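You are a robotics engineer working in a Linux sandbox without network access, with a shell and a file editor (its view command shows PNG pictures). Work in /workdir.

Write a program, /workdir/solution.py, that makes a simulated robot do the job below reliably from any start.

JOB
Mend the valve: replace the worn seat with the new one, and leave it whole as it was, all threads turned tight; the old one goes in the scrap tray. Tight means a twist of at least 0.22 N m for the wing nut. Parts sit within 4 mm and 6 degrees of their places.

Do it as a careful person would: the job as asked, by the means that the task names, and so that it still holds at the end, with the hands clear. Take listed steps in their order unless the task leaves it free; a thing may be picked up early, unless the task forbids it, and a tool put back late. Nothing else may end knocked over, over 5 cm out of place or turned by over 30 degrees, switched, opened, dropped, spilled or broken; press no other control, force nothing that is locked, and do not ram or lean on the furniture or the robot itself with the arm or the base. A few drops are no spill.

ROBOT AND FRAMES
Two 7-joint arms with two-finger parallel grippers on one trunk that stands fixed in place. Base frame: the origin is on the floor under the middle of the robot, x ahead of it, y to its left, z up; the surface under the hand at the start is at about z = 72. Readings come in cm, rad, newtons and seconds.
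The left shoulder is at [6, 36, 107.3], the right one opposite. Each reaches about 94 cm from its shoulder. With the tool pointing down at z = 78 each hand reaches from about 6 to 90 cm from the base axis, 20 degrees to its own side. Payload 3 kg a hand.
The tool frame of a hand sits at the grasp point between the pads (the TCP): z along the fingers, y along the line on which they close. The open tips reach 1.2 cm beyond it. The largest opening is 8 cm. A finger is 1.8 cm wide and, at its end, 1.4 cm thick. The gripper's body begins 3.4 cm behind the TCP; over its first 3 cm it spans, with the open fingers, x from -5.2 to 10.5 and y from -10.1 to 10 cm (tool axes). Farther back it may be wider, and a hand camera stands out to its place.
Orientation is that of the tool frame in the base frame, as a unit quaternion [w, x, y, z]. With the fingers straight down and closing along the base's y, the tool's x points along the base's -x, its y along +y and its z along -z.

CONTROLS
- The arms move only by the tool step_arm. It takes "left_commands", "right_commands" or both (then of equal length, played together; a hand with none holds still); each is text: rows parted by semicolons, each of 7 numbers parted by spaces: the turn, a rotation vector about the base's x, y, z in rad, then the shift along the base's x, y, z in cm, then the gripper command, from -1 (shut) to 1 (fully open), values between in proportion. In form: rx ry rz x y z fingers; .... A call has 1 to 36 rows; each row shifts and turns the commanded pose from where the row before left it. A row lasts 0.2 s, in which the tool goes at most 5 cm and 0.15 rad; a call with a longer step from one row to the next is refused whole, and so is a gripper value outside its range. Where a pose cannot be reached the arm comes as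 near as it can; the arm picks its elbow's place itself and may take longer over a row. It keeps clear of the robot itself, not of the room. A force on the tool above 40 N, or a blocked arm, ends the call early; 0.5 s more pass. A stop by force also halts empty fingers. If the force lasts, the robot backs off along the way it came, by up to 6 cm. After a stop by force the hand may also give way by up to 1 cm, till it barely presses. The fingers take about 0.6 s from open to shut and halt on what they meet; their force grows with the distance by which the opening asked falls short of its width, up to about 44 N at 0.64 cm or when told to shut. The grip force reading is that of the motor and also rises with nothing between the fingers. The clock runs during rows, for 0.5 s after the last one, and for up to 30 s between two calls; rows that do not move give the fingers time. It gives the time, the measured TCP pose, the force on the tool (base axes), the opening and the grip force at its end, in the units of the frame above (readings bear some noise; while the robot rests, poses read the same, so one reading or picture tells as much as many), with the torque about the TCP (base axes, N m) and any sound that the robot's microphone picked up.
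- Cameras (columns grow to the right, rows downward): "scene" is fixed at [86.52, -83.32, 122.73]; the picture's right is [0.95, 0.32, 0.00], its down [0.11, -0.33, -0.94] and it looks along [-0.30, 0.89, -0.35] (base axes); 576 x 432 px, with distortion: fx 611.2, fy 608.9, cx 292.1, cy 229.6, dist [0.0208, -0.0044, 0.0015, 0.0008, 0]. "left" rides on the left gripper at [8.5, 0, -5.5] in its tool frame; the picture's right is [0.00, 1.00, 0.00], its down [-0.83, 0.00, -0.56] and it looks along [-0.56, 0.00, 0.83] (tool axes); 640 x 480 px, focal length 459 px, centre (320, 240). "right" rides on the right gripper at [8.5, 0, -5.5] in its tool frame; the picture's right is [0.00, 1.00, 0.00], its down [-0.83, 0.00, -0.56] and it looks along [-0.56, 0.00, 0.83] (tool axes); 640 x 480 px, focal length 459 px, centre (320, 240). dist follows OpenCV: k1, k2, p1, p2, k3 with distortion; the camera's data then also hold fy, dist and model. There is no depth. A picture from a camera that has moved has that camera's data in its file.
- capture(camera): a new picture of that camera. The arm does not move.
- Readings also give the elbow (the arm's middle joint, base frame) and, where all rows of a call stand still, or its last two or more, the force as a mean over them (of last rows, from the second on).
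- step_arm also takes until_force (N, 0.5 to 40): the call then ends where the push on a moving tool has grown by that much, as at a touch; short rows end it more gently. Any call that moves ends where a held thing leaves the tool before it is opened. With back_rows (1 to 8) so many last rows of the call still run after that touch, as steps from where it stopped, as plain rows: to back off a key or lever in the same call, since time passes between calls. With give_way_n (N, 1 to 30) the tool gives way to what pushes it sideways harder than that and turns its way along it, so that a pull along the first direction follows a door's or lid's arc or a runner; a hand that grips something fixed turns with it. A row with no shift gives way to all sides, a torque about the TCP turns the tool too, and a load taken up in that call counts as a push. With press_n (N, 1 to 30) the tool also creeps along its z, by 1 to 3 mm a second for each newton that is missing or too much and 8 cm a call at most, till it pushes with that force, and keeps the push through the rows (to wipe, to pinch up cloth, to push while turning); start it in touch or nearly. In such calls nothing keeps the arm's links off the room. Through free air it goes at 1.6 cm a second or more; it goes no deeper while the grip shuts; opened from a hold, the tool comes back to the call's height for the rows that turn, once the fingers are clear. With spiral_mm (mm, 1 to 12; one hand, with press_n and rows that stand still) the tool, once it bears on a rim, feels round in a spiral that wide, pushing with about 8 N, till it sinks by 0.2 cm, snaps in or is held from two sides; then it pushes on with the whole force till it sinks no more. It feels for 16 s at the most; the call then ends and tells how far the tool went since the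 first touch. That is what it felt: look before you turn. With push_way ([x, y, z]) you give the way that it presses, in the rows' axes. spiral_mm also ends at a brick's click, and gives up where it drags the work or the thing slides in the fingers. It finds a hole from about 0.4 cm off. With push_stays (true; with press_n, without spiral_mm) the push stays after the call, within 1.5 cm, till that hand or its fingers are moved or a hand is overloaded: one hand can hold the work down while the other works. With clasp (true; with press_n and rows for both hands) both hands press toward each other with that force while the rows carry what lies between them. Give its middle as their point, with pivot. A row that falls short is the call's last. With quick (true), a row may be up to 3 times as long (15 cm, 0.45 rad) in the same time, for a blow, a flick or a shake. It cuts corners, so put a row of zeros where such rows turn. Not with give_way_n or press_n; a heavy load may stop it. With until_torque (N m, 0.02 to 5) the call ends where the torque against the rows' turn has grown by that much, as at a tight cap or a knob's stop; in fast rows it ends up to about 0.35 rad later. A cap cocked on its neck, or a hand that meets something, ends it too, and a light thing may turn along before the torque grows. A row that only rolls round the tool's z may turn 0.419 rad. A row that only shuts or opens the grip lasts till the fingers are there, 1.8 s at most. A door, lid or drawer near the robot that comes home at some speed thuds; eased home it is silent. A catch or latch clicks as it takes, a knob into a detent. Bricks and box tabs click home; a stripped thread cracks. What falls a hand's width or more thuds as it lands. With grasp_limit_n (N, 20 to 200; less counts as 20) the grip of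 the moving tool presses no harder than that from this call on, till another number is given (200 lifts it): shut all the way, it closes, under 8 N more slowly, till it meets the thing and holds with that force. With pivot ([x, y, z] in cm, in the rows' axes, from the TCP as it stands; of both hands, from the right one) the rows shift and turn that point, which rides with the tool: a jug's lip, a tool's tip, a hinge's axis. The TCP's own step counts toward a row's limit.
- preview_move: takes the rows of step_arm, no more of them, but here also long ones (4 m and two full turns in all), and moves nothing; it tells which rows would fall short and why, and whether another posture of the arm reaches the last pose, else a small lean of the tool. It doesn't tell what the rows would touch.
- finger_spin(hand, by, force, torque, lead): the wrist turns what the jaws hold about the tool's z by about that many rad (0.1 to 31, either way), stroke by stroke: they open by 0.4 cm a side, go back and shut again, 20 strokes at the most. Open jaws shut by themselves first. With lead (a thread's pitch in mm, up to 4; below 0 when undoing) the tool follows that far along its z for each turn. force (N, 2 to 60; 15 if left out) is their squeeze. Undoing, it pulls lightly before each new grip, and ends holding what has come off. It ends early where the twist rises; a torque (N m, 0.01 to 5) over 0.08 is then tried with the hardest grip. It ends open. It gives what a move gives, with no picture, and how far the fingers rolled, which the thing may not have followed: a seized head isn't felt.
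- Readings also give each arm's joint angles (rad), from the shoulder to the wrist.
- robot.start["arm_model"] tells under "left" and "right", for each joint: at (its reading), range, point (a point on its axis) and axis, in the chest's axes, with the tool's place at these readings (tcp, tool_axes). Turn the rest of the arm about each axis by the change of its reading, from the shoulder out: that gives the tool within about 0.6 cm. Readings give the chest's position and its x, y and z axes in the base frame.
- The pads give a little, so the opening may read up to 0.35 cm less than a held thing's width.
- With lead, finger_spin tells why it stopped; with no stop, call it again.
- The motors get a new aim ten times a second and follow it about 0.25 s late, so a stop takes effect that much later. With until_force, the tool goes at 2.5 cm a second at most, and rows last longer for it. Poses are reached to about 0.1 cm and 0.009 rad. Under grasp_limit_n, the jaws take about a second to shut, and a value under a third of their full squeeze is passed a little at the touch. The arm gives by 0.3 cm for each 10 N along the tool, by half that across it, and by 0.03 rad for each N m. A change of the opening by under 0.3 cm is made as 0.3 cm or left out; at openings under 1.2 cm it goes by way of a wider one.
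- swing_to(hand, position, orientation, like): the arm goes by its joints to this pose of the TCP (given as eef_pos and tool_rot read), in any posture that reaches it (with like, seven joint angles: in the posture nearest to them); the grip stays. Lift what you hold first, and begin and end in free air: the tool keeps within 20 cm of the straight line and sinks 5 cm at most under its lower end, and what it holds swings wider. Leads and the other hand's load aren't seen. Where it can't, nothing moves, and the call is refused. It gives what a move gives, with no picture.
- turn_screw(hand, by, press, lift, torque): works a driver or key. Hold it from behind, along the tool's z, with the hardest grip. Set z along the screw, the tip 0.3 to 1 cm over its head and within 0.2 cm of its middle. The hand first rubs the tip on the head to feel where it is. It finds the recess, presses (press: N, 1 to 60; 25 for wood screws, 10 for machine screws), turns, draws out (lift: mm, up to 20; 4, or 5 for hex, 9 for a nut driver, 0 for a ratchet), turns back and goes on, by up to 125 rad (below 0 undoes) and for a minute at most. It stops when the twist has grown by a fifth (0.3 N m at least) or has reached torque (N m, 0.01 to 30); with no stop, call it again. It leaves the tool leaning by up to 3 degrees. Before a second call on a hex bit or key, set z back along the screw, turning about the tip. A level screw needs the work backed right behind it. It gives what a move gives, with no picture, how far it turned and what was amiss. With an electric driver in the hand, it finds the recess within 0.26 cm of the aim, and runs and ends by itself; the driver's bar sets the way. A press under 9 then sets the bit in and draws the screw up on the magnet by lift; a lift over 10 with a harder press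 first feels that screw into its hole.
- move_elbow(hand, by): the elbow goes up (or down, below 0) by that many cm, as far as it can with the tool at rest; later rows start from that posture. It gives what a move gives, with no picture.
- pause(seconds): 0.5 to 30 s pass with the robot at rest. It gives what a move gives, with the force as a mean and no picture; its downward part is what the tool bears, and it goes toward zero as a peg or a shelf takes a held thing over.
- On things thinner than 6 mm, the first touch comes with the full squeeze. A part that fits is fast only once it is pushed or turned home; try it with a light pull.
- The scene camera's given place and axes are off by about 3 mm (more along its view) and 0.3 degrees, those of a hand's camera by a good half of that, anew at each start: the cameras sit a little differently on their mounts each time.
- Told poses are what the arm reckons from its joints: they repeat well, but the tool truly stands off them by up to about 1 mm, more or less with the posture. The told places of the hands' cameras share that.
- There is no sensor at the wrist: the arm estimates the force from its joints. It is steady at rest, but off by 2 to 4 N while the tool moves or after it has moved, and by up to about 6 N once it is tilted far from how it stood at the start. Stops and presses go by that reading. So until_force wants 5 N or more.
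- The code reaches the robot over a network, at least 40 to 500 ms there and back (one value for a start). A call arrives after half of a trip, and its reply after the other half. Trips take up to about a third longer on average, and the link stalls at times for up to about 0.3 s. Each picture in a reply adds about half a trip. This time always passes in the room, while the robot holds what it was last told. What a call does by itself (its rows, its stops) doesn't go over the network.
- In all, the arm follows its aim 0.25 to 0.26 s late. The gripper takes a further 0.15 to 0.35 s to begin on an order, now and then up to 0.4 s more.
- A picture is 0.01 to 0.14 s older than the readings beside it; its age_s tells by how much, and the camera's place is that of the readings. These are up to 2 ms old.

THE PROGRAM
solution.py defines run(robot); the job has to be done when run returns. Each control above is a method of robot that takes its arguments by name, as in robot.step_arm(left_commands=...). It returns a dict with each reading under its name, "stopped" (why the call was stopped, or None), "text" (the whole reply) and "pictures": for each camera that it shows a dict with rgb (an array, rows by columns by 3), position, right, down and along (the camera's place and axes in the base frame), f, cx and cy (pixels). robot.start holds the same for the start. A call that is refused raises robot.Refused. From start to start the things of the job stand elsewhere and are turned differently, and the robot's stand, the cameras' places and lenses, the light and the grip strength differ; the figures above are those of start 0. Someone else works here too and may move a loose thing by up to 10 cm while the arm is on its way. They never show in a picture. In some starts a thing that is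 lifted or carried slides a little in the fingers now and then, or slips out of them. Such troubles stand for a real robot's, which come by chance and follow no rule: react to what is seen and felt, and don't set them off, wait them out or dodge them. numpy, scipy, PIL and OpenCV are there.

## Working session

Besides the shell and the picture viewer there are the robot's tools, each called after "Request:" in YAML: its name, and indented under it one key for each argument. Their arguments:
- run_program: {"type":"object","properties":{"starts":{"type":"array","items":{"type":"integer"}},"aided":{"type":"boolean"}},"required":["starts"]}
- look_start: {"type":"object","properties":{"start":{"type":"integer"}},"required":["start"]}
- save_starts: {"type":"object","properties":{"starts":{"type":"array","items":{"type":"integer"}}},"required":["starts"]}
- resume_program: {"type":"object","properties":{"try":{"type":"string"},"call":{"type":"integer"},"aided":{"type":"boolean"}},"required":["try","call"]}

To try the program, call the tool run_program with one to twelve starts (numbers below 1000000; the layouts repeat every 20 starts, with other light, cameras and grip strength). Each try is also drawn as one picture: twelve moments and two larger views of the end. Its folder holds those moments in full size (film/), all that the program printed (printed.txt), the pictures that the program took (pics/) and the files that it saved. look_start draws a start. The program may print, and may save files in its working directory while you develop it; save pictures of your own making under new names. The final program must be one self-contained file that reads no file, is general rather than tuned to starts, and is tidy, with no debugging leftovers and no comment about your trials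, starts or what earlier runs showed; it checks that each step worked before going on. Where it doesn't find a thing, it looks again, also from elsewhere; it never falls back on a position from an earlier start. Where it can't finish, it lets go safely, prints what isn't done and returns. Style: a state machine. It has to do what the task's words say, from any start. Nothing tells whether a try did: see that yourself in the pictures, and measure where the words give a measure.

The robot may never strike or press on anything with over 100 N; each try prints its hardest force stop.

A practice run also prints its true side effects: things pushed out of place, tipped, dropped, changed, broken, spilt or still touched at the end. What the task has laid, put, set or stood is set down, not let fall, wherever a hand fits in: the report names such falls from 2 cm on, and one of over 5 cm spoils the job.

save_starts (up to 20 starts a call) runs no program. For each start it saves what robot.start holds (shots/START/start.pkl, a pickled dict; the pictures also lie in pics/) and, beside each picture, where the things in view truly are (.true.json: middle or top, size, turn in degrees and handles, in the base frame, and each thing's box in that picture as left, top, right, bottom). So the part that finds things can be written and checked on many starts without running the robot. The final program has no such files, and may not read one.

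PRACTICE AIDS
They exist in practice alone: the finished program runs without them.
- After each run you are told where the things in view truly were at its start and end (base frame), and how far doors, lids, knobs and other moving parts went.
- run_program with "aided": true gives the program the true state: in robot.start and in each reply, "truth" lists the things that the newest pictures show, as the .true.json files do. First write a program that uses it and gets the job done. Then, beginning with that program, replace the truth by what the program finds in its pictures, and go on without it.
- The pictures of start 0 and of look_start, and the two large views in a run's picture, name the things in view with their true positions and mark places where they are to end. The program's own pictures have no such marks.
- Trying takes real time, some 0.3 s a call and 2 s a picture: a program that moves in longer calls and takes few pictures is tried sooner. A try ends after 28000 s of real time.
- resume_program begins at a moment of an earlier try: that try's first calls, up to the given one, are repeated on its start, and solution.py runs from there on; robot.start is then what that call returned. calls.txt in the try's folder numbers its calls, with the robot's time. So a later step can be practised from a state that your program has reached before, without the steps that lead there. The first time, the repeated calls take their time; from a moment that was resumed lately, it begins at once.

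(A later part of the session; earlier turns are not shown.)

View /workdir/tmp/m.png

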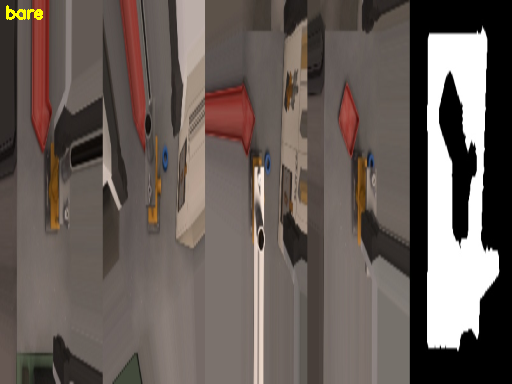

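```bash
cd /workdir && wc -l src/*.py && cat build.sh && cat src/00_head.py src/10_shape.py src/20_parts.py
```

```text
   97 src/00_head.py
  151 src/10_shape.py
  173 src/20_parts.py
  321 src/30_vision.py
  196 src/40_hand.py
  242 src/50_bench.py
  717 src/60_job.py
 1897 total
#!/bin/bash
# build.sh [final] | [extra python line ...]
cd /workdir
if [ "$1" = final ]; then cat src/*.py > solution.py; else cat src/*.py dev/trace.py > solution.py; for l in "$@"; do echo "$l" >> solution.py; done; fi
python3 -c "import ast;ast.parse(open('solution.py').read())" && wc -l solution.py
"""Mend the valve: take it apart, scrap the worn seat, fit the new one, and build it up again.

Every part is known by its shape. Its pose, on the bench, on the valve or in the fingers, comes
from fitting the outline of that shape to the edges in the hand camera's pictures.
Lengths are in cm, angles in rad, forces in N.
"""
import collections
import contextlib
import itertools
import math

import cv2
import numpy as np
from scipy import ndimage
from scipy.spatial.transform import Rotation

PI = math.pi
LENGTHWAYS, SIDEWAYS, UP = np.eye(3)


# ---------------------------------------------------------------------------------- geometry

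def vec(*values):
    return np.array(values, float)


def turn(rotvec):
    return Rotation.from_rotvec(rotvec).as_matrix()


def rotvec(matrix):
    return Rotation.from_matrix(matrix).as_rotvec()


def unit(v):
    return v / np.maximum(np.linalg.norm(v, axis=-1, keepdims=True), 1e-9)


def wrap(angle, period=2 * PI):
    return (angle + period / 2) % period - period / 2


def bearing(v):
    return math.atan2(v[1], v[0])


def level(angle):
    return vec(math.cos(angle), math.sin(angle), 0.0)


def ring(count):
    """So many level unit vectors, evenly spread."""
    return np.array([level(2 * PI * k / count) for k in range(count)])


def apart(a, b):
    """Distance between two points as seen from above."""
    return math.hypot(a[0] - b[0], a[1] - b[1])


class Pose:
    """A rigid placement: calling it maps local points outward, back() maps them inward."""

    def __init__(self, p=(0, 0, 0), R=None):
        self.p = np.array(p, float)
        self.R = np.eye(3) if R is None else R

    @staticmethod
    def upright(p, yaw=0.0):
        return Pose(p, turn(UP * yaw))

    def __call__(self, points):
        return np.asarray(points, float) @ self.R.T + self.p

    def back(self, points):
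        return (np.asarray(points, float) - self.p) @ self.R

    def __mul__(self, other):
        return Pose(self(other.p), self.R @ other.R)

    def inverse(self):
        return Pose(-self.p @ self.R, self.R.T)

    def shifted(self, by):
        return Pose(self.p + by, self.R)

    def turned(self, by, about):
        R = turn(by)
        return Pose(about + R @ (self.p - about), R @ self.R)

    @property
    def yaw(self):
        return bearing(self.R[:, 0])

    @property
    def tilt(self):
        return math.acos(np.clip(self.R[2, 2], -1, 1))


# ------------------------------------------------------------------------------------ shapes

GREY, ORANGE, RED, BLUE, ANY = range(5)


class Shape:
    """Solids (upright tubes and convex blocks) that hide things, edges that show, and painted skin points.

    period is the turn about z after which it looks the same, 0 if it is round; cue is its telltale paint;
    tumbles are the tilts at which it comes to rest when it topples.
    """

    SKIN = 0.04

    def __init__(self, gap, period=0.0, cue=GREY, tumbles=()):
        self.gap, self.period, self.cue, self.paint, self.tumbles = gap, period, cue, cue, tumbles
        self.tubes, self.blocks = [], []
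        self.points, self.tangents, self.facings, self.skin = np.zeros((4, 0, 3))
        self.bulges, self.paints = np.zeros(0), np.zeros(0, int)

    @property
    def radius(self):
        return np.hypot(*self.skin[:, :2].T).max()

    @property
    def height(self):
        return self.skin[:, 2].max()

    @property
    def steady(self):
        """A lean from which it surely rocks back onto its foot."""
        return 0.8 * math.atan2(np.hypot(*self.skin[self.skin[:, 2] < 0.05, :2].T).max(), self.skin[:, 2].mean())

    def middle(self, pose):
        return pose((0, 0, self.height / 2))

    def lowest(self, pose):
        return pose(self.skin)[:, 2].min()

    def resting(self, R, point):
        """The pose, so turned, whose middle is over the point and whose lowest part is on the point's level."""
        pose = Pose(point, R)
        return pose.shifted(point - vec(*self.middle(pose)[:2], self.lowest(pose)))

    def _edge(self, points, tangents, bulge=0.0, facing=(0, 0, 0)):
        """With a bulge, the edge is the limb of a rod about the points; with facing, of a quarter rod."""
        for b in (bulge, -bulge) if bulge else (0.0,):
            self.points = np.vstack([self.points, points])
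            self.tangents = np.vstack([self.tangents, tangents])
            self.facings = np.vstack([self.facings, np.tile(unit(vec(*facing)), (len(points), 1))])
            self.bulges = np.append(self.bulges, np.full(len(points), b))

    def _coat(self, points):
        self.skin = np.vstack([self.skin, points])
        self.paints = np.append(self.paints, np.full(len(points), self.paint))

    def _between(self, a, b):
        return np.linspace(a, b, math.ceil(np.max(np.linalg.norm(np.atleast_2d(b - a), axis=1)) / (2.5 * self.gap)) + 1)

    def line(self, a, b, bulge=0.0, facing=(0, 0, 0)):
        a, b = vec(*a), vec(*b)
        n = max(1, round(np.linalg.norm(b - a) / self.gap))
        self._edge(a + np.outer((np.arange(n) + 0.5) / n, b - a), np.tile(unit(b - a), (n, 1)), bulge, facing)

    def circle(self, r, z, x=0.0, y=0.0):
        out = ring(max(12, round(2 * PI * r / self.gap)))
        self._edge(r * out + (x, y, z), np.cross(UP, out))

    def tube(self, r, z0, z1, bore=0.0, x=0.0, limbs=True):
        self.tubes.append((x, bore, r, z0, z1))
        if limbs:
            self.line((x, 0, z0), (x, 0, z1), r)
        out = ring(max(6, round(2.5 * r / self.gap)))
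        for z in self._between(z0, z1):
            self._coat(r * out + (x, 0, z))
        self._coat((r + bore) / 2 * out + (x, 0, z1))

    def prism(self, corners, through, edges=None):
        """A convex face swept along a vector; edges names the face's sides that show."""
        corners, through = np.array(corners, float), vec(*through)
        ends = np.roll(corners, -1, 0)
        normals = unit(np.cross(ends - corners, through))
        normals *= np.sign(np.sum(normals * (corners - corners.mean(0)), 1))[:, None]
        normals = np.vstack([normals, -unit(through), unit(through)])
        self.blocks.append((normals, np.sum(normals * np.vstack([corners, corners[0], corners[0] + through]), 1)))
        for i in range(len(corners)) if edges is None else edges:
            self.line(corners[i], ends[i])
            self.line(corners[i] + through, ends[i] + through)
        rim = np.vstack([self._between(a, b)[:-1] for a, b in zip(corners, ends)])
        self._coat(np.vstack(self._between(rim, rim + through)))
        if len(corners) == 4:
            self._coat(np.vstack(self._between(self._between(*corners[:2]), self._between(*corners[:1:-1]))) + through)

    def box(self, x, y, z, edges=None):
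        self.prism([(x[0], y[0], z[0]), (x[1], y[0], z[0]), (x[1], y[1], z[0]), (x[0], y[1], z[0])],
                   (0, 0, z[1] - z[0]), edges)

    def slab(self, x, y, z0, z1, r):
        """A plate of these half sizes whose edges are rounded by r."""
        self.box((0.3 * r - x, x - 0.3 * r), (0.3 * r - y, y - 0.3 * r), (z0 + 0.3 * r, z1 - 0.3 * r), ())
        for z, up in ((z0 + r, -1), (z1 - r, 1)):
            for s in (-1, 1):
                self.line((0.5 - x, s * (y - r), z), (x - 0.5, s * (y - r), z), r, (0, s, up))
                self.line((s * (x - r), 0.5 - y, z), (s * (x - r), y - 0.5, z), r, (s, 0, up))

    def stack(self, other, z):
        """Take in another shape, standing at this height."""
        self.tubes += [(x, bore, r, z0 + z, z1 + z) for x, bore, r, z0, z1 in other.tubes]
        self.blocks += [(normals, offsets + normals[:, 2] * z) for normals, offsets in other.blocks]
        for name in ("points", "skin", "tangents", "facings", "bulges", "paints"):
            more = getattr(other, name) + UP * z if name in ("points", "skin") else getattr(other, name)
            setattr(self, name, np.concatenate([getattr(self, name), more]))

    def hides(self, points, eye):
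        """Which points have a solid of this shape between them and the eye."""
        ray = eye - points
        ray[np.abs(ray) < 1e-9] = 1e-9
        hidden = np.zeros(len(points), bool)
        for normals, offsets in self.blocks:
            rate = ray @ normals.T
            t = (offsets - self.SKIN - points @ normals.T) / np.where(np.abs(rate) < 1e-9, 1e-9, rate)
            enter = np.where(rate <= -1e-9, t, 0).max(1).clip(0)
            hidden |= enter < np.where(rate > -1e-9, t, 1).min(1)
        flat = np.sum(ray[:, :2] ** 2, 1)
        for x, bore, r, z0, z1 in self.tubes:
            rel = points[:, :2] - (x, 0)
            mid = -np.sum(rel * ray[:, :2], 1) / flat
            miss = np.sum(rel ** 2, 1) - mid ** 2 * flat
            half = np.sqrt(np.maximum((r - self.SKIN) ** 2 - miss, 0) / flat)
            ta, tb = (z0 + self.SKIN - points[:, 2]) / ray[:, 2], (z1 - self.SKIN - points[:, 2]) / ray[:, 2]
            enter = np.maximum(np.minimum(ta, tb), mid - half).clip(0)
            leave = np.minimum(np.minimum(np.maximum(ta, tb), mid + half), 1)
            hit = enter < leave
            if bore:
                half = np.sqrt(np.maximum((bore + self.SKIN) ** 2 - miss, 0) / flat)
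                hit &= (enter < mid - half) | (leave > mid + half)
            hidden |= hit
        return hidden

    def outline(self, eye):
        """The edge points that can be seen from the eye, and their tangents. Foreshortened edges are thinned out."""
        side = np.cross(self.tangents, eye - self.points)
        sine = (self.bulges / np.maximum(np.linalg.norm(side, axis=1), 1e-6)).clip(-1, 1)[:, None]
        out = self.bulges[:, None] * (np.sqrt(1 - sine ** 2) * unit(side) + sine * np.cross(unit(side), self.tangents))
        points = self.points + out
        shown = np.sum((unit(out) - 0.7 * self.facings) * self.facings, 1) >= 0
        shown &= np.linalg.norm(side, axis=1) > np.linalg.norm(eye - points, axis=1) * (0.618 * np.arange(len(side)) % 0.8)
        shown &= ~self.hides(points, eye)
        return points[shown], self.tangents[shown]


# ------------------------------------------------------------------------------------- things

STUD, STUD_TOP = 6.6, 12.15
PITCH, THREAD = 0.125, 0.8
TRAY_FLOOR = 0.4


def body_shape():
    s = Shape(0.3, PI, ORANGE)
    s.slab(8.0, 3.1, 3.5, 4.5, 0.37)
    s.tube(2.6, 0.59, 3.5)
    s.circle(2.6, 0.59)
    s.paint = GREY
    s.slab(8.43, 4.43, 0, 0.59, 0.1)
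    for side in (-1, 1):
        s.tube(0.4, 4.5, STUD_TOP - 0.1, x=side * STUD)
        s.circle(0.3, STUD_TOP, side * STUD)
        s.circle(0.32, 0.69, side * 7.23, 3.3)
        s.circle(0.32, 0.69, side * 7.23, -3.3)
    s.paint = ANY
    s.box((-1.3, 1.3), (-5.2, 5.2), (0.8, 3.4), ())
    s.tube(1.0, 4.5, 4.8, limbs=False)
    s.circle(1.0, 4.5)
    return s


def seat_shape(paint):
    s = Shape(0.2, cue=paint)
    s.tube(2.1, 0, 1.4, 1.09)
    s.tube(1.9, 1.4, 1.6, 1.29, limbs=False)
    for r, z in ((2.1, 0.03), (2.1, 1.4), (1.9, 1.6), (1.29, 1.6), (1.09, 1.4)):
        s.circle(r, z)
    return s


def poppet_shape():
    s = Shape(0.2, cue=RED, tumbles=(1.8, 0.85))
    s.tube(1.7, 0.8, 1.41)
    s.paint = GREY
    s.tube(1.0, 0, 0.8)
    s.tube(0.6, 1.75, 6.0)
    s.tube(0.4, 1.41, 6.4, limbs=False)
    for r, z in ((1.7, 0.8), (1.7, 1.41), (0.6, 1.75), (0.4, 6.4)):
        s.circle(r, z)
    return s


def barrel_shape():
    s = Shape(0.25, cue=ORANGE, tumbles=(PI / 2,))
    s.tube(2.8, 0, 5, 2.37)
    for r, z in ((2.8, 0), (2.8, 5), (2.37, 5)):
        s.circle(r, z)
    return s


def guide_shape():
    s = Shape(0.25, PI / 2, ORANGE)
    for out in ring(4):
        for side in (-0.15, 0.15):
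            s.line(*(r * out + side * np.cross(UP, out) + 1.3 * UP for r in (1.1, 1.6)))
    s.tube(2.15, 0, 0.5, 1.61, limbs=False)
    s.tube(2.8, 0.5, 1.3, 1.61)
    s.tube(1.1, 0.5, 2.1, 0.76, limbs=False)
    for r, z in ((2.8, 0.5), (2.8, 1.3), (1.61, 1.3), (1.1, 2.1), (0.76, 2.1)):
        s.circle(r, z)
    return s


def cover_shape():
    s = Shape(0.3, PI)
    s.box((-8, 8), (-2.8, 2.8), (0, 0.8))
    s.tube(1.75, 0.8, 2.8, 1.34)
    s.tube(1.81, 2.8, 5.0, 1.34)
    s.tube(1.7, 5.0, 5.2, 1.34, limbs=False)
    for r, z, x in ((1.75, 0.8, 0), (1.7, 5.2, 0), (1.34, 5.2, 0), (0.56, 0.8, STUD), (0.56, 0.8, -STUD)):
        s.circle(r, z, x)
    return s


def nut_shape():
    s = Shape(0.15, PI, tumbles=(PI / 2,))
    s.tube(0.9, 0, 1.27, 0.45)
    for r, z in ((0.9, 0), (0.9, 1.27), (0.45, 1.27)):
        s.circle(r, z)
    wing = ((0.8, 0.39), (1.32, 0.39), (2.19, 1.73), (1.85, 2.55), (1.63, 2.55), (0.74, 1.32))
    for side in (-1, 1):
        s.prism([(side * x, -0.15, z) for x, z in wing], (0, 0.3, 0), range(5))
    return s


def tray_shape():
    s = Shape(0.4, PI, RED)
    s.box((-4.6, 4.6), (-5.6, 5.6), (0, TRAY_FLOOR), ())
    for k in (-1, 1):
        s.box((-4.2, 4.2), (k * 5.7, k * 6.0), (0, 2.5), ())
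        s.box((k * 4.7, k * 5.0), (-5.2, 5.2), (0, 2.5), ())
        for inset, z in ((0, 0.1), (0, 2.45), (0.3, 2.45)):
            s.line((-3.9, k * (6 - inset), z), (3.9, k * (6 - inset), z))
            s.line((k * (5 - inset), -4.9, z), (k * (5 - inset), 4.9, z))
    return s


def leaflet_shape():
    """A board that leans back; the origin is the middle of its foot."""
    s = Shape(0.7, 2 * PI, ANY)

    def at(x, up):
        return x, 0.5 * up, 0.15 + 0.866 * up

    s.prism([at(x, up) + vec(0, 0.26, -0.15) for x, up in ((-21, 0), (21, 0), (21, 30), (-21, 30))], (0, -0.26, 0.15))
    s.box((-21, 21), (0.5, 19.3), (0, 0.2), ())
    for x0, x1, low, high in ((-20.2, 20.2, 0.9, 9.65), (-20.2, 0, 18.4, 27.2), (4.5, 16.1, 1.25, 7.3)):
        for a, b in (((x0, low), (x1, low)), ((x0, high), (x1, high)), ((x0, low), (x0, high)), ((x1, low), (x1, high))):
            s.line(at(*a), at(*b))
    s.line(at(0, 0.9), at(0, 18.4))
    return s


def finger_shape(width):
    s = Shape(1.0)
    for side in (-1, 1):
        profile = ((0.05, 1.3), (1.5, 1.3), (2.8, -2), (2.8, -6), (0.05, -6))
        s.prism([(-1.1, side * (width / 2 + y), z) for y, z in profile], (2.2, 0, 0), ())
    return s


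class Thing:
    """Something on the bench. Once it is missed, its pose is None and last_seen tells where it was."""

    def __init__(self, name, shape):
        self.name, self.shape = name, shape
        self.pose = self.last_seen = None

    def miss(self):
        self.pose, self.last_seen = None, self.pose or self.last_seen


class Part(Thing):
    """A loose part. home is its foot in the valve's frame. Its place is "valve", "bench", "tray", "hand",
    or "askew", which is anywhere and anyhow else.

    Each of the ways to take it tells the height of the grip over its foot, the width that the pads meet there, and
    the line on which the jaws close, if not any across its axis will do. Only the first way serves to fit it.
    """

    def __init__(self, name, shape, home, *ways):
        super().__init__(name, shape)
        self.home, self.ways = Pose(home), ways
        self.place, self.misses, self.shoves = "valve", 0, 0
        self.take_by(ways[0])

    def take_by(self, way):
        self.grip, self.width, self.jaw = way

    @property
    def fallen(self):
        return self.pose.tilt > 0.7

    @property
    def opening(self):
        return self.width + 1.4


class Nut(Part):
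    """travel is how far it stands over the cover and twist what it was last turned tight with.
    On its stud, its stage is "running", "down" or "tight"."""

    def __init__(self, name, side):
        super().__init__(name, nut_shape(), (side * STUD, 0, 11.1),
                         (1.45, 1.7, SIDEWAYS), (1.73, 4.05, LENGTHWAYS), (0.75, 1.5, UP))
        self.travel, self.twist, self.stage = 0.0, 0.0, "tight"
```

```bash
cd /workdir && cat src/30_vision.py
```

```text
# ------------------------------------------------------------------------------------ vision

CAMERA_DOUBT = vec(0.2, 0.2, 0.3, 0.004, 0.004, 0.004)
ON_BENCH = vec(0.4, 0.4, 0.05, 0.0, 0.0, 0.15)
ON_VALVE = vec(0.2, 0.2, 0.04, 0.03, 0.03, 0.05)
IN_FINGERS = vec(0.3, 0.1, 0.3, 0.04, 0.12, 0.2)
ASKEW = vec(0.5, 0.5, 0.5, 0.2, 0.2, 0.2)
FAR = (10, 10, 7, 7, 5, 5, 3, 2, 2)


def sample(image, px):
    """Image values at pixel positions of any array shape."""
    flat = np.asarray(px, np.float32).reshape(-1, 2)
    padded = np.zeros((len(flat) // 1000 + 1, 1000, 2), np.float32)
    padded.reshape(-1, 2)[:len(flat)] = flat
    values = cv2.remap(image, padded, None, cv2.INTER_LINEAR, borderMode=cv2.BORDER_REPLICATE)
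    return values.reshape((-1,) + image.shape[2:])[:len(flat)].reshape(px.shape[:-1] + image.shape[2:])


def paint_maps(image):
    """How much each pixel looks like each paint, once the picture's colour cast is taken out."""
    image = image + 6
    some = image[::6, ::6].reshape(-1, 3)
    pale = some.min(1) / some.max(1)
    white = np.median(unit(some[pale >= np.median(pale)]), 0)
    hue, strength, _ = cv2.split(cv2.cvtColor((image / white).astype(np.float32), cv2.COLOR_RGB2HSV))
    maps = [np.clip((0.55 - strength) / 0.2, 0, 1)]
    for middle, span, least in ((38, 19, 0.35), (358, 18, 0.2), (215, 28, 0.3)):
        maps.append(np.clip((strength - least) / 0.15, 0, 1) * (np.abs(wrap(hue - middle, 360)) < span))
    return np.dstack(maps).astype(np.float32)


class Shot:
    """One picture with its camera. A hand camera's told place is corrected by the hand's calibration."""

    def __init__(self, picture, hand=None):
        self.told = Pose(picture["position"], Rotation.from_matrix(
            np.column_stack([picture["right"], picture["down"], picture["along"]])).as_matrix())
        self.focal = vec(picture["f"], picture.get("fy", picture["f"]))
        self.centre = vec(picture["cx"], picture["cy"]) - 0.5
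        self.dist = picture.get("dist")
        self.hand = hand
        self.fingers = [(finger_shape(hand.width), hand.pose)] if hand else []
        self.image = cv2.GaussianBlur(np.asarray(picture["rgb"], np.float32), (0, 0), 0.8)
        self.size = vec(*self.image.shape[1::-1])
        self.paints = paint_maps(self.image)
        self.gain = 1 / (cv2.GaussianBlur(self.image.mean(2), (0, 0), 4) + 0.3 * self.image.mean())
        gx, gy = (cv2.Sobel(self.image, cv2.CV_32F, *d) / 8 * self.gain[..., None] for d in ((1, 0), (0, 1)))
        self.tensor = np.dstack([(gx * gx - gy * gy).mean(2), (2 * gx * gy).mean(2), (gx * gx + gy * gy).mean(2)])
        self.faint = max(0.012, 3.0 * math.sqrt(np.quantile(self.tensor[::4, ::4, 2], 0.35)))

    @property
    def camera(self):
        return self.told * self.hand.calibration if self.hand else self.told

    def project(self, points):
        q = self.camera.back(points)
        xy = q[..., :2] / np.maximum(q[..., 2:], 1e-3)
        if self.dist is not None:
            r2 = np.minimum(np.sum(xy ** 2, -1, keepdims=True), 2.0)
            xy = xy * (1 + self.dist[0] * r2 + self.dist[1] * r2 ** 2)
        return np.clip(self.centre + self.focal * xy, -1e4, 1e4)

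    def on_plane(self, px, z):
        """Where the rays of these pixels meet the level z."""
        camera = self.camera
        xy = (np.asarray(px, float) - self.centre) / self.focal
        ray = np.concatenate([xy, np.ones(xy.shape[:-1] + (1,))], -1) @ camera.R.T
        return camera.p + ray * ((z - camera.p[2]) / np.minimum(ray[..., 2:], -1e-3))

    def inside(self, px, margin=4):
        return np.all((px > margin) & (px < self.size - 1 - margin), -1)

    def sees(self, points, others=()):
        """Which points lie in the picture with neither the fingers nor the other (shape, pose) pairs in front."""
        shown = self.inside(self.project(points))
        eye = self.camera.p
        for shape, pose in list(others) + self.fingers:
            if shown.any():
                shown[shown] = ~shape.hides(pose.back(points[shown]), pose.back(eye))
        return shown

    def outline(self, shape, pose, others=()):
        """The edge points in view, their pixels, their normals there, and the share of the outline that they are."""
        points, tangents = shape.outline(pose.back(self.camera.p))
        points, tangents = pose(points), tangents @ pose.R.T
        shown = self.sees(points, others)
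        points, px = points[shown], self.project(points[shown])
        normals = unit(self.project(points + 0.01 * tangents[shown]) - px)[:, ::-1] * (1, -1)
        return points, px, normals, shown.sum() / max(len(shown), 1)

    def without(self, bodies):
        """Blot out the edges that these (shape, pose) pairs account for."""
        known = np.zeros(self.tensor.shape[:2], np.uint8)
        for shape, pose in bodies:
            points, px, normals, _ = self.outline(shape, pose, bodies)
            halves = 0.6 * shape.gap * self.focal[0] / self.camera.back(points)[:, 2:] * normals[:, ::-1] * (1, -1)
            cv2.polylines(known, np.rint(np.stack([px - halves, px + halves], 1)).astype(np.int32), False, 1, 4)
        self.tensor[known > 0] = 0
        return self

    def skin(self, shape, pose, others=()):
        """Some skin points in view whose paint is known, and that paint."""
        chosen = np.flatnonzero(shape.paints != ANY)
        chosen = chosen[::len(chosen) // 200 + 1]
        points = pose(shape.skin[chosen])
        shown = self.sees(points, [(shape, pose)] + list(others))
        return points[shown], shape.paints[chosen[shown]]

    def agreement(self, px, normals, tensor=None):
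        """0 to 1 for each pixel: how clearly an edge with that normal runs there."""
        t = sample(self.tensor if tensor is None else tensor, px)
        nx, ny = normals[..., 0], normals[..., 1]
        match = np.clip((t[..., 0] * (nx * nx - ny * ny) + t[..., 1] * 2 * nx * ny) / (t[..., 2] + 1e-9), 0, 1)
        return match * match * match * t[..., 2] / (t[..., 2] + self.faint ** 2)

    def likeness(self, points, paints):
        """0 to 1: how well the colours at these points agree with the paint that agrees least."""
        seen = sample(self.paints, self.project(points))
        shares = [seen[..., paints == p, p].mean(-1) for p in np.unique(paints) if np.sum(paints == p) > 3]
        return np.clip(np.min(shares, 0) / 0.55, 0.1, 1) if shares else np.ones(points.shape[:-2])

    def nearest_edges(self, px, normals, reach):
        """Offset along each normal to the likeliest edge within reach, and a weight for it."""
        steps = np.arange(-reach - 1, reach + 1.01, 0.5)
        line = px[:, None] + steps[:, None] * normals[:, None]
        beside = (normals[:, ::-1] * (1.2, -1.2))[:, None]
        profile = sum(sample(self.image, line + k * beside) for k in (-1, 0, 1)) / 3
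        slope = np.sqrt(np.mean((profile[:, 2:] - profile[:, :-2]) ** 2, -1)) * sample(self.gain, px)[:, None]
        before, here, after = slope[:, :-2], slope[:, 1:-1], slope[:, 2:]
        steps = steps[2:-2]
        merit = np.sqrt(here) * np.exp(-0.9 * (steps / reach) ** 2) * ((here >= before) & (here > after))
        best = np.arange(len(px)), merit.argmax(1)
        before, here, after = before[best], here[best], after[best]
        offset = steps[best[1]] + 0.25 * np.clip((after - before) / np.maximum(2 * here - before - after, 1e-9), -1, 1)
        return offset, (merit[best] > 0) * here ** 2 / (here ** 2 + (2 * self.faint) ** 2)


class Fit:
    """A pose, and how well the pictures bear it out (0 to 1)."""

    def __init__(self, pose=None, score=0.0):
        self.pose, self.score = pose, score


def best_of(fits):
    return max(fits, key=lambda fit: fit.score, default=Fit())


def judge(shots, shape, pose, others=()):
    total = count = in_view = 0.0
    for shot in shots:
        _, px, normals, share = shot.outline(shape, pose, others)
        marks = np.max([shot.agreement(px + k * normals, normals) for k in (-0.7, 0, 0.7)], 0)
        total += marks.sum() * shot.likeness(*shot.skin(shape, pose, others))
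        count += len(px)
        in_view += share
    return Fit(pose, total / (count + 5) * min(1.0, in_view / 0.4))


def refine(shots, shape, pose, spread, others=(), axes=np.eye(3), about=None, reaches=(5, 3, 2, 2), hand=None):
    """Fit the pose of a shape to the edges in the shots.

    spread is the doubt in shift and turn along the given axes. With a hand, the mounting
    error of its camera is fitted along with the pose.
    """
    about = pose.back(pose.p if about is None else about)
    spread = np.maximum(np.concatenate([spread, CAMERA_DOUBT * (hand is not None)]), 1e-6)
    total = np.zeros(12)
    if hand:
        total[6:] = np.concatenate([hand.calibration.p, rotvec(hand.calibration.R)])
    for reach in reaches:
        centre = pose(about)
        rows, offsets, weights = [], [], []
        for shot in shots:
            points, px, normals, _ = shot.outline(shape, pose, others)
            offset, weight = shot.nearest_edges(px, normals, reach)
            camera = shot.camera
            q = camera.back(points)
            n = normals * shot.focal / q[:, 2:]
            local = np.column_stack([n, -np.sum(n * q[:, :2], 1) / q[:, 2]])
            pull = local @ camera.R.T
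            rows.append(np.hstack([pull @ axes, np.cross(points - centre, pull) @ axes, -local, -np.cross(q, local)]))
            offsets.append(offset)
            weights.append(weight)
        rows, offsets, weights = np.vstack(rows), np.concatenate(offsets), np.concatenate(weights)
        step = np.zeros(12)
        for scale in (reach / 2, reach / 3, reach / 4, reach / 4):
            w = 0.15 * weights / (1 + ((offsets - rows @ step) / scale) ** 2)
            step = np.linalg.solve(rows.T @ (rows * w[:, None]) + np.diag(spread ** -2),
                                   rows.T @ (w * offsets) - total / spread ** 2)
        total += step
        pose = pose.turned(axes @ step[3:6], centre).shifted(axes @ step[:3])
        if hand:
            hand.calibration = hand.calibration * Pose(step[6:9], turn(step[9:]))
    return judge(shots, shape, pose, others)


def grid(step, *spans):
    """Shifts that fill the room from minus to plus each of the spans."""
    shifts = np.zeros((1, 3))
    for span in spans:
        shares = np.linspace(-1, 1, 2 * max(1, round(np.linalg.norm(span) / step)) + 1)
        shifts = (shifts[:, None] + np.outer(shares, span)).reshape(-1, 3)
    return shifts


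def square(step, half):
    return grid(step, vec(half, 0, 0), vec(0, half, 0))


def sweep(shots, shape, poses, shifts, step, others=(), keep=3):
    """The few best of these poses, each tried at all the shifts: first by a few edge points, then by many."""
    blurs = [0.45 * step * shot.focal[0] / np.linalg.norm(poses[0].p - shot.camera.p) for shot in shots]
    tensors = [cv2.GaussianBlur(shot.tensor, (0, 0), min(blur, 6.0)) for shot, blur in zip(shots, blurs)]
    fits = []
    for pose in poses:
        outlines = [shot.outline(shape, pose, others) for shot in shots]
        share = min(outline[3] for outline in outlines)
        if share < 0.15:
            continue
        left = shifts
        for count, survivors in ((16, 1500), (120, 60))[len(shifts) < 3000:]:
            marks = np.zeros(len(left))
            for shot, tensor, (points, _, normals, _) in zip(shots, tensors, outlines):
                every = len(points) // count + 1
                px = shot.project(points[::every] + left[:, None])
                marks += (shot.agreement(px, normals[::every], tensor) * shot.inside(px, 1)).mean(1)
            top = np.argsort(-marks)[:survivors]
            left, marks = left[top], marks[top] * min(1.0, share / 0.4)
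        skin, paints = shots[0].skin(shape, pose, others)
        marks *= shots[0].likeness(skin + left[:, None], paints)
        for _ in range(2):
            best = marks.argmax()
            fits.append(Fit(pose.shifted(left[best]), marks[best]))
            marks[np.linalg.norm(left - left[best], axis=1) < 2 * step] = 0
    return [fit.pose for fit in sorted(fits, key=lambda fit: -fit.score)[:keep]]


def turns_of(shape, pose, step):
    """The pose turned about the vertical, in steps that move the shape's rim by about twice so much."""
    period, radius = (shape.period, shape.radius) if pose.tilt < 0.5 else (2 * PI, max(shape.radius, shape.height / 2))
    count = max(1, round(period * radius / (2 * step)))
    return [pose.turned(UP * k * period / count, shape.middle(pose)) for k in range(count)]


def toppled(shape, point, step):
    """All the poses in which the shape may lie at this point."""
    return [pose for tilt in shape.tumbles for pose in turns_of(shape, shape.resting(turn((tilt, 0, 0)), point), step)]


def clues(shot, shape, near, within, others, most):
    """Places on the level of near where the picture shows the shape's paint or, if it is grey, any edges."""
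    mask = shot.tensor[..., 2] > (2 * shot.faint) ** 2 if shape.cue == GREY else shot.paints[..., shape.cue] > 0.5
    px = np.argwhere(mask[::2, ::2])[:, ::-1] * 2
    px = px[shot.sees(shot.on_plane(px, near[2]), others)]
    points = shot.on_plane(px, near[2] + shape.skin[shape.paints == shape.cue, 2].mean())
    points = points[np.hypot(*(points - near)[:, :2].T) < within]
    for _ in range(most):
        if len(points) < 12:
            return
        some = points[::len(points) // 300 + 1]
        close = np.linalg.norm(some[:, None] - some, axis=2) < 1.3 * shape.radius
        middle = some[close[close.sum(1).argmax()]].mean(0)
        yield vec(*middle[:2], near[2])
        points = points[np.linalg.norm(points - middle, axis=1) > 1.2 * shape.radius]


def search(shots, shape, near, within, others=(), enough=0.55, fallen=False):
    """The best fit of a shape that stands, or has fallen over, on the level of near and within so much of it."""
    step = 0.15 + 0.035 * shape.radius
    shifts = square(step, 1.0 + 0.6 * shape.radius + 1.5 * fallen)
    best = Fit()
    for shot in shots:
        for place in clues(shot, shape, near, within, others, 10 if shape.cue == GREY else 4):
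            poses = toppled(shape, place, step) if fallen else turns_of(shape, Pose(place), step)
            for pose in sweep([shot], shape, poses, shifts, step, others):
                fit = refine([shot], shape, pose, ASKEW * (1, 1, 0.1, 1, 1, 1) if fallen else ON_BENCH, others)
                fit.score *= min(1.0, 0.15 + shot.outline(shape, fit.pose, others)[3])
                best = best_of([best, fit])
            if best.score > enough:
                return best
    return best


def search_heap(shots, shape, near, height, others, enough):
    """The best fit, in pictures from several sides, of a shape that rests anyhow up to so high over near."""
    step = 0.24 + 0.015 * shape.radius
    shifts = grid(step, vec(5.5, 0, 0), vec(0, 5.5, 0), UP * height / 2)
    upright = turns_of(shape, near.shifted(UP * height / 2), step)
    upright = [pose for pose in upright if abs(wrap(pose.yaw - near.yaw, PI)) * shape.radius < 4]
    leaning = [[pose.turned(out * min(0.25, 0.85 / shape.radius) * k, pose.p) for pose in upright for out in ring(2 + 4 * k)]
               for k in (1, 2)]
    best = Fit()
    for poses in (upright, leaning[0], toppled(shape, upright[0].p, step), leaning[1]):
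        if poses and best.score < enough:
            best = best_of([best] + [refine(shots, shape, pose, ASKEW, others, reaches=FAR)
                                     for pose in sweep(shots, shape, poses, shifts, step, keep=8)])
    return best


def search_leaflet(shots, shape, near, others):
    """The best fit of the leaflet, whose foot is one of the long straight edges on the bench."""
    feet = []
    for shot in shots:
        lines = cv2.createLineSegmentDetector().detect(shot.image.mean(2).astype(np.uint8))[0]
        for px in [] if lines is None else lines.reshape(-1, 2, 2):
            a, b = shot.on_plane(px, near[2])
            if apart(a, b) > 5 and apart(*px) > 50 and apart((a + b) / 2, near) < 42:
                feet.append((apart(*px), shot, a, b))
    fits = []
    for _, shot, a, b in sorted(feet, key=lambda foot: -foot[0])[:40]:
        along = unit(b - a) * np.sign(np.cross(b - a, a - near)[2])
        if abs(np.cross(along, a - near)[2]) > 5:
            poses = [Pose.upright((a + b) / 2 + k * along, bearing(along)) for k in (-16, -8, 0, 8, 16)]
            for pose in sweep([shot], shape, poses, grid(0.4, 4 * along, 0.4 * np.cross(UP, along)), 0.4, others, keep=1):
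                fits.append(refine([shot], shape, pose, ON_BENCH, others, reaches=(5, 3)))
    fits.sort(key=lambda fit: -fit.score)
    return best_of(refine(shots, shape, fit.pose, ON_BENCH, others) for fit in fits[:6])
```

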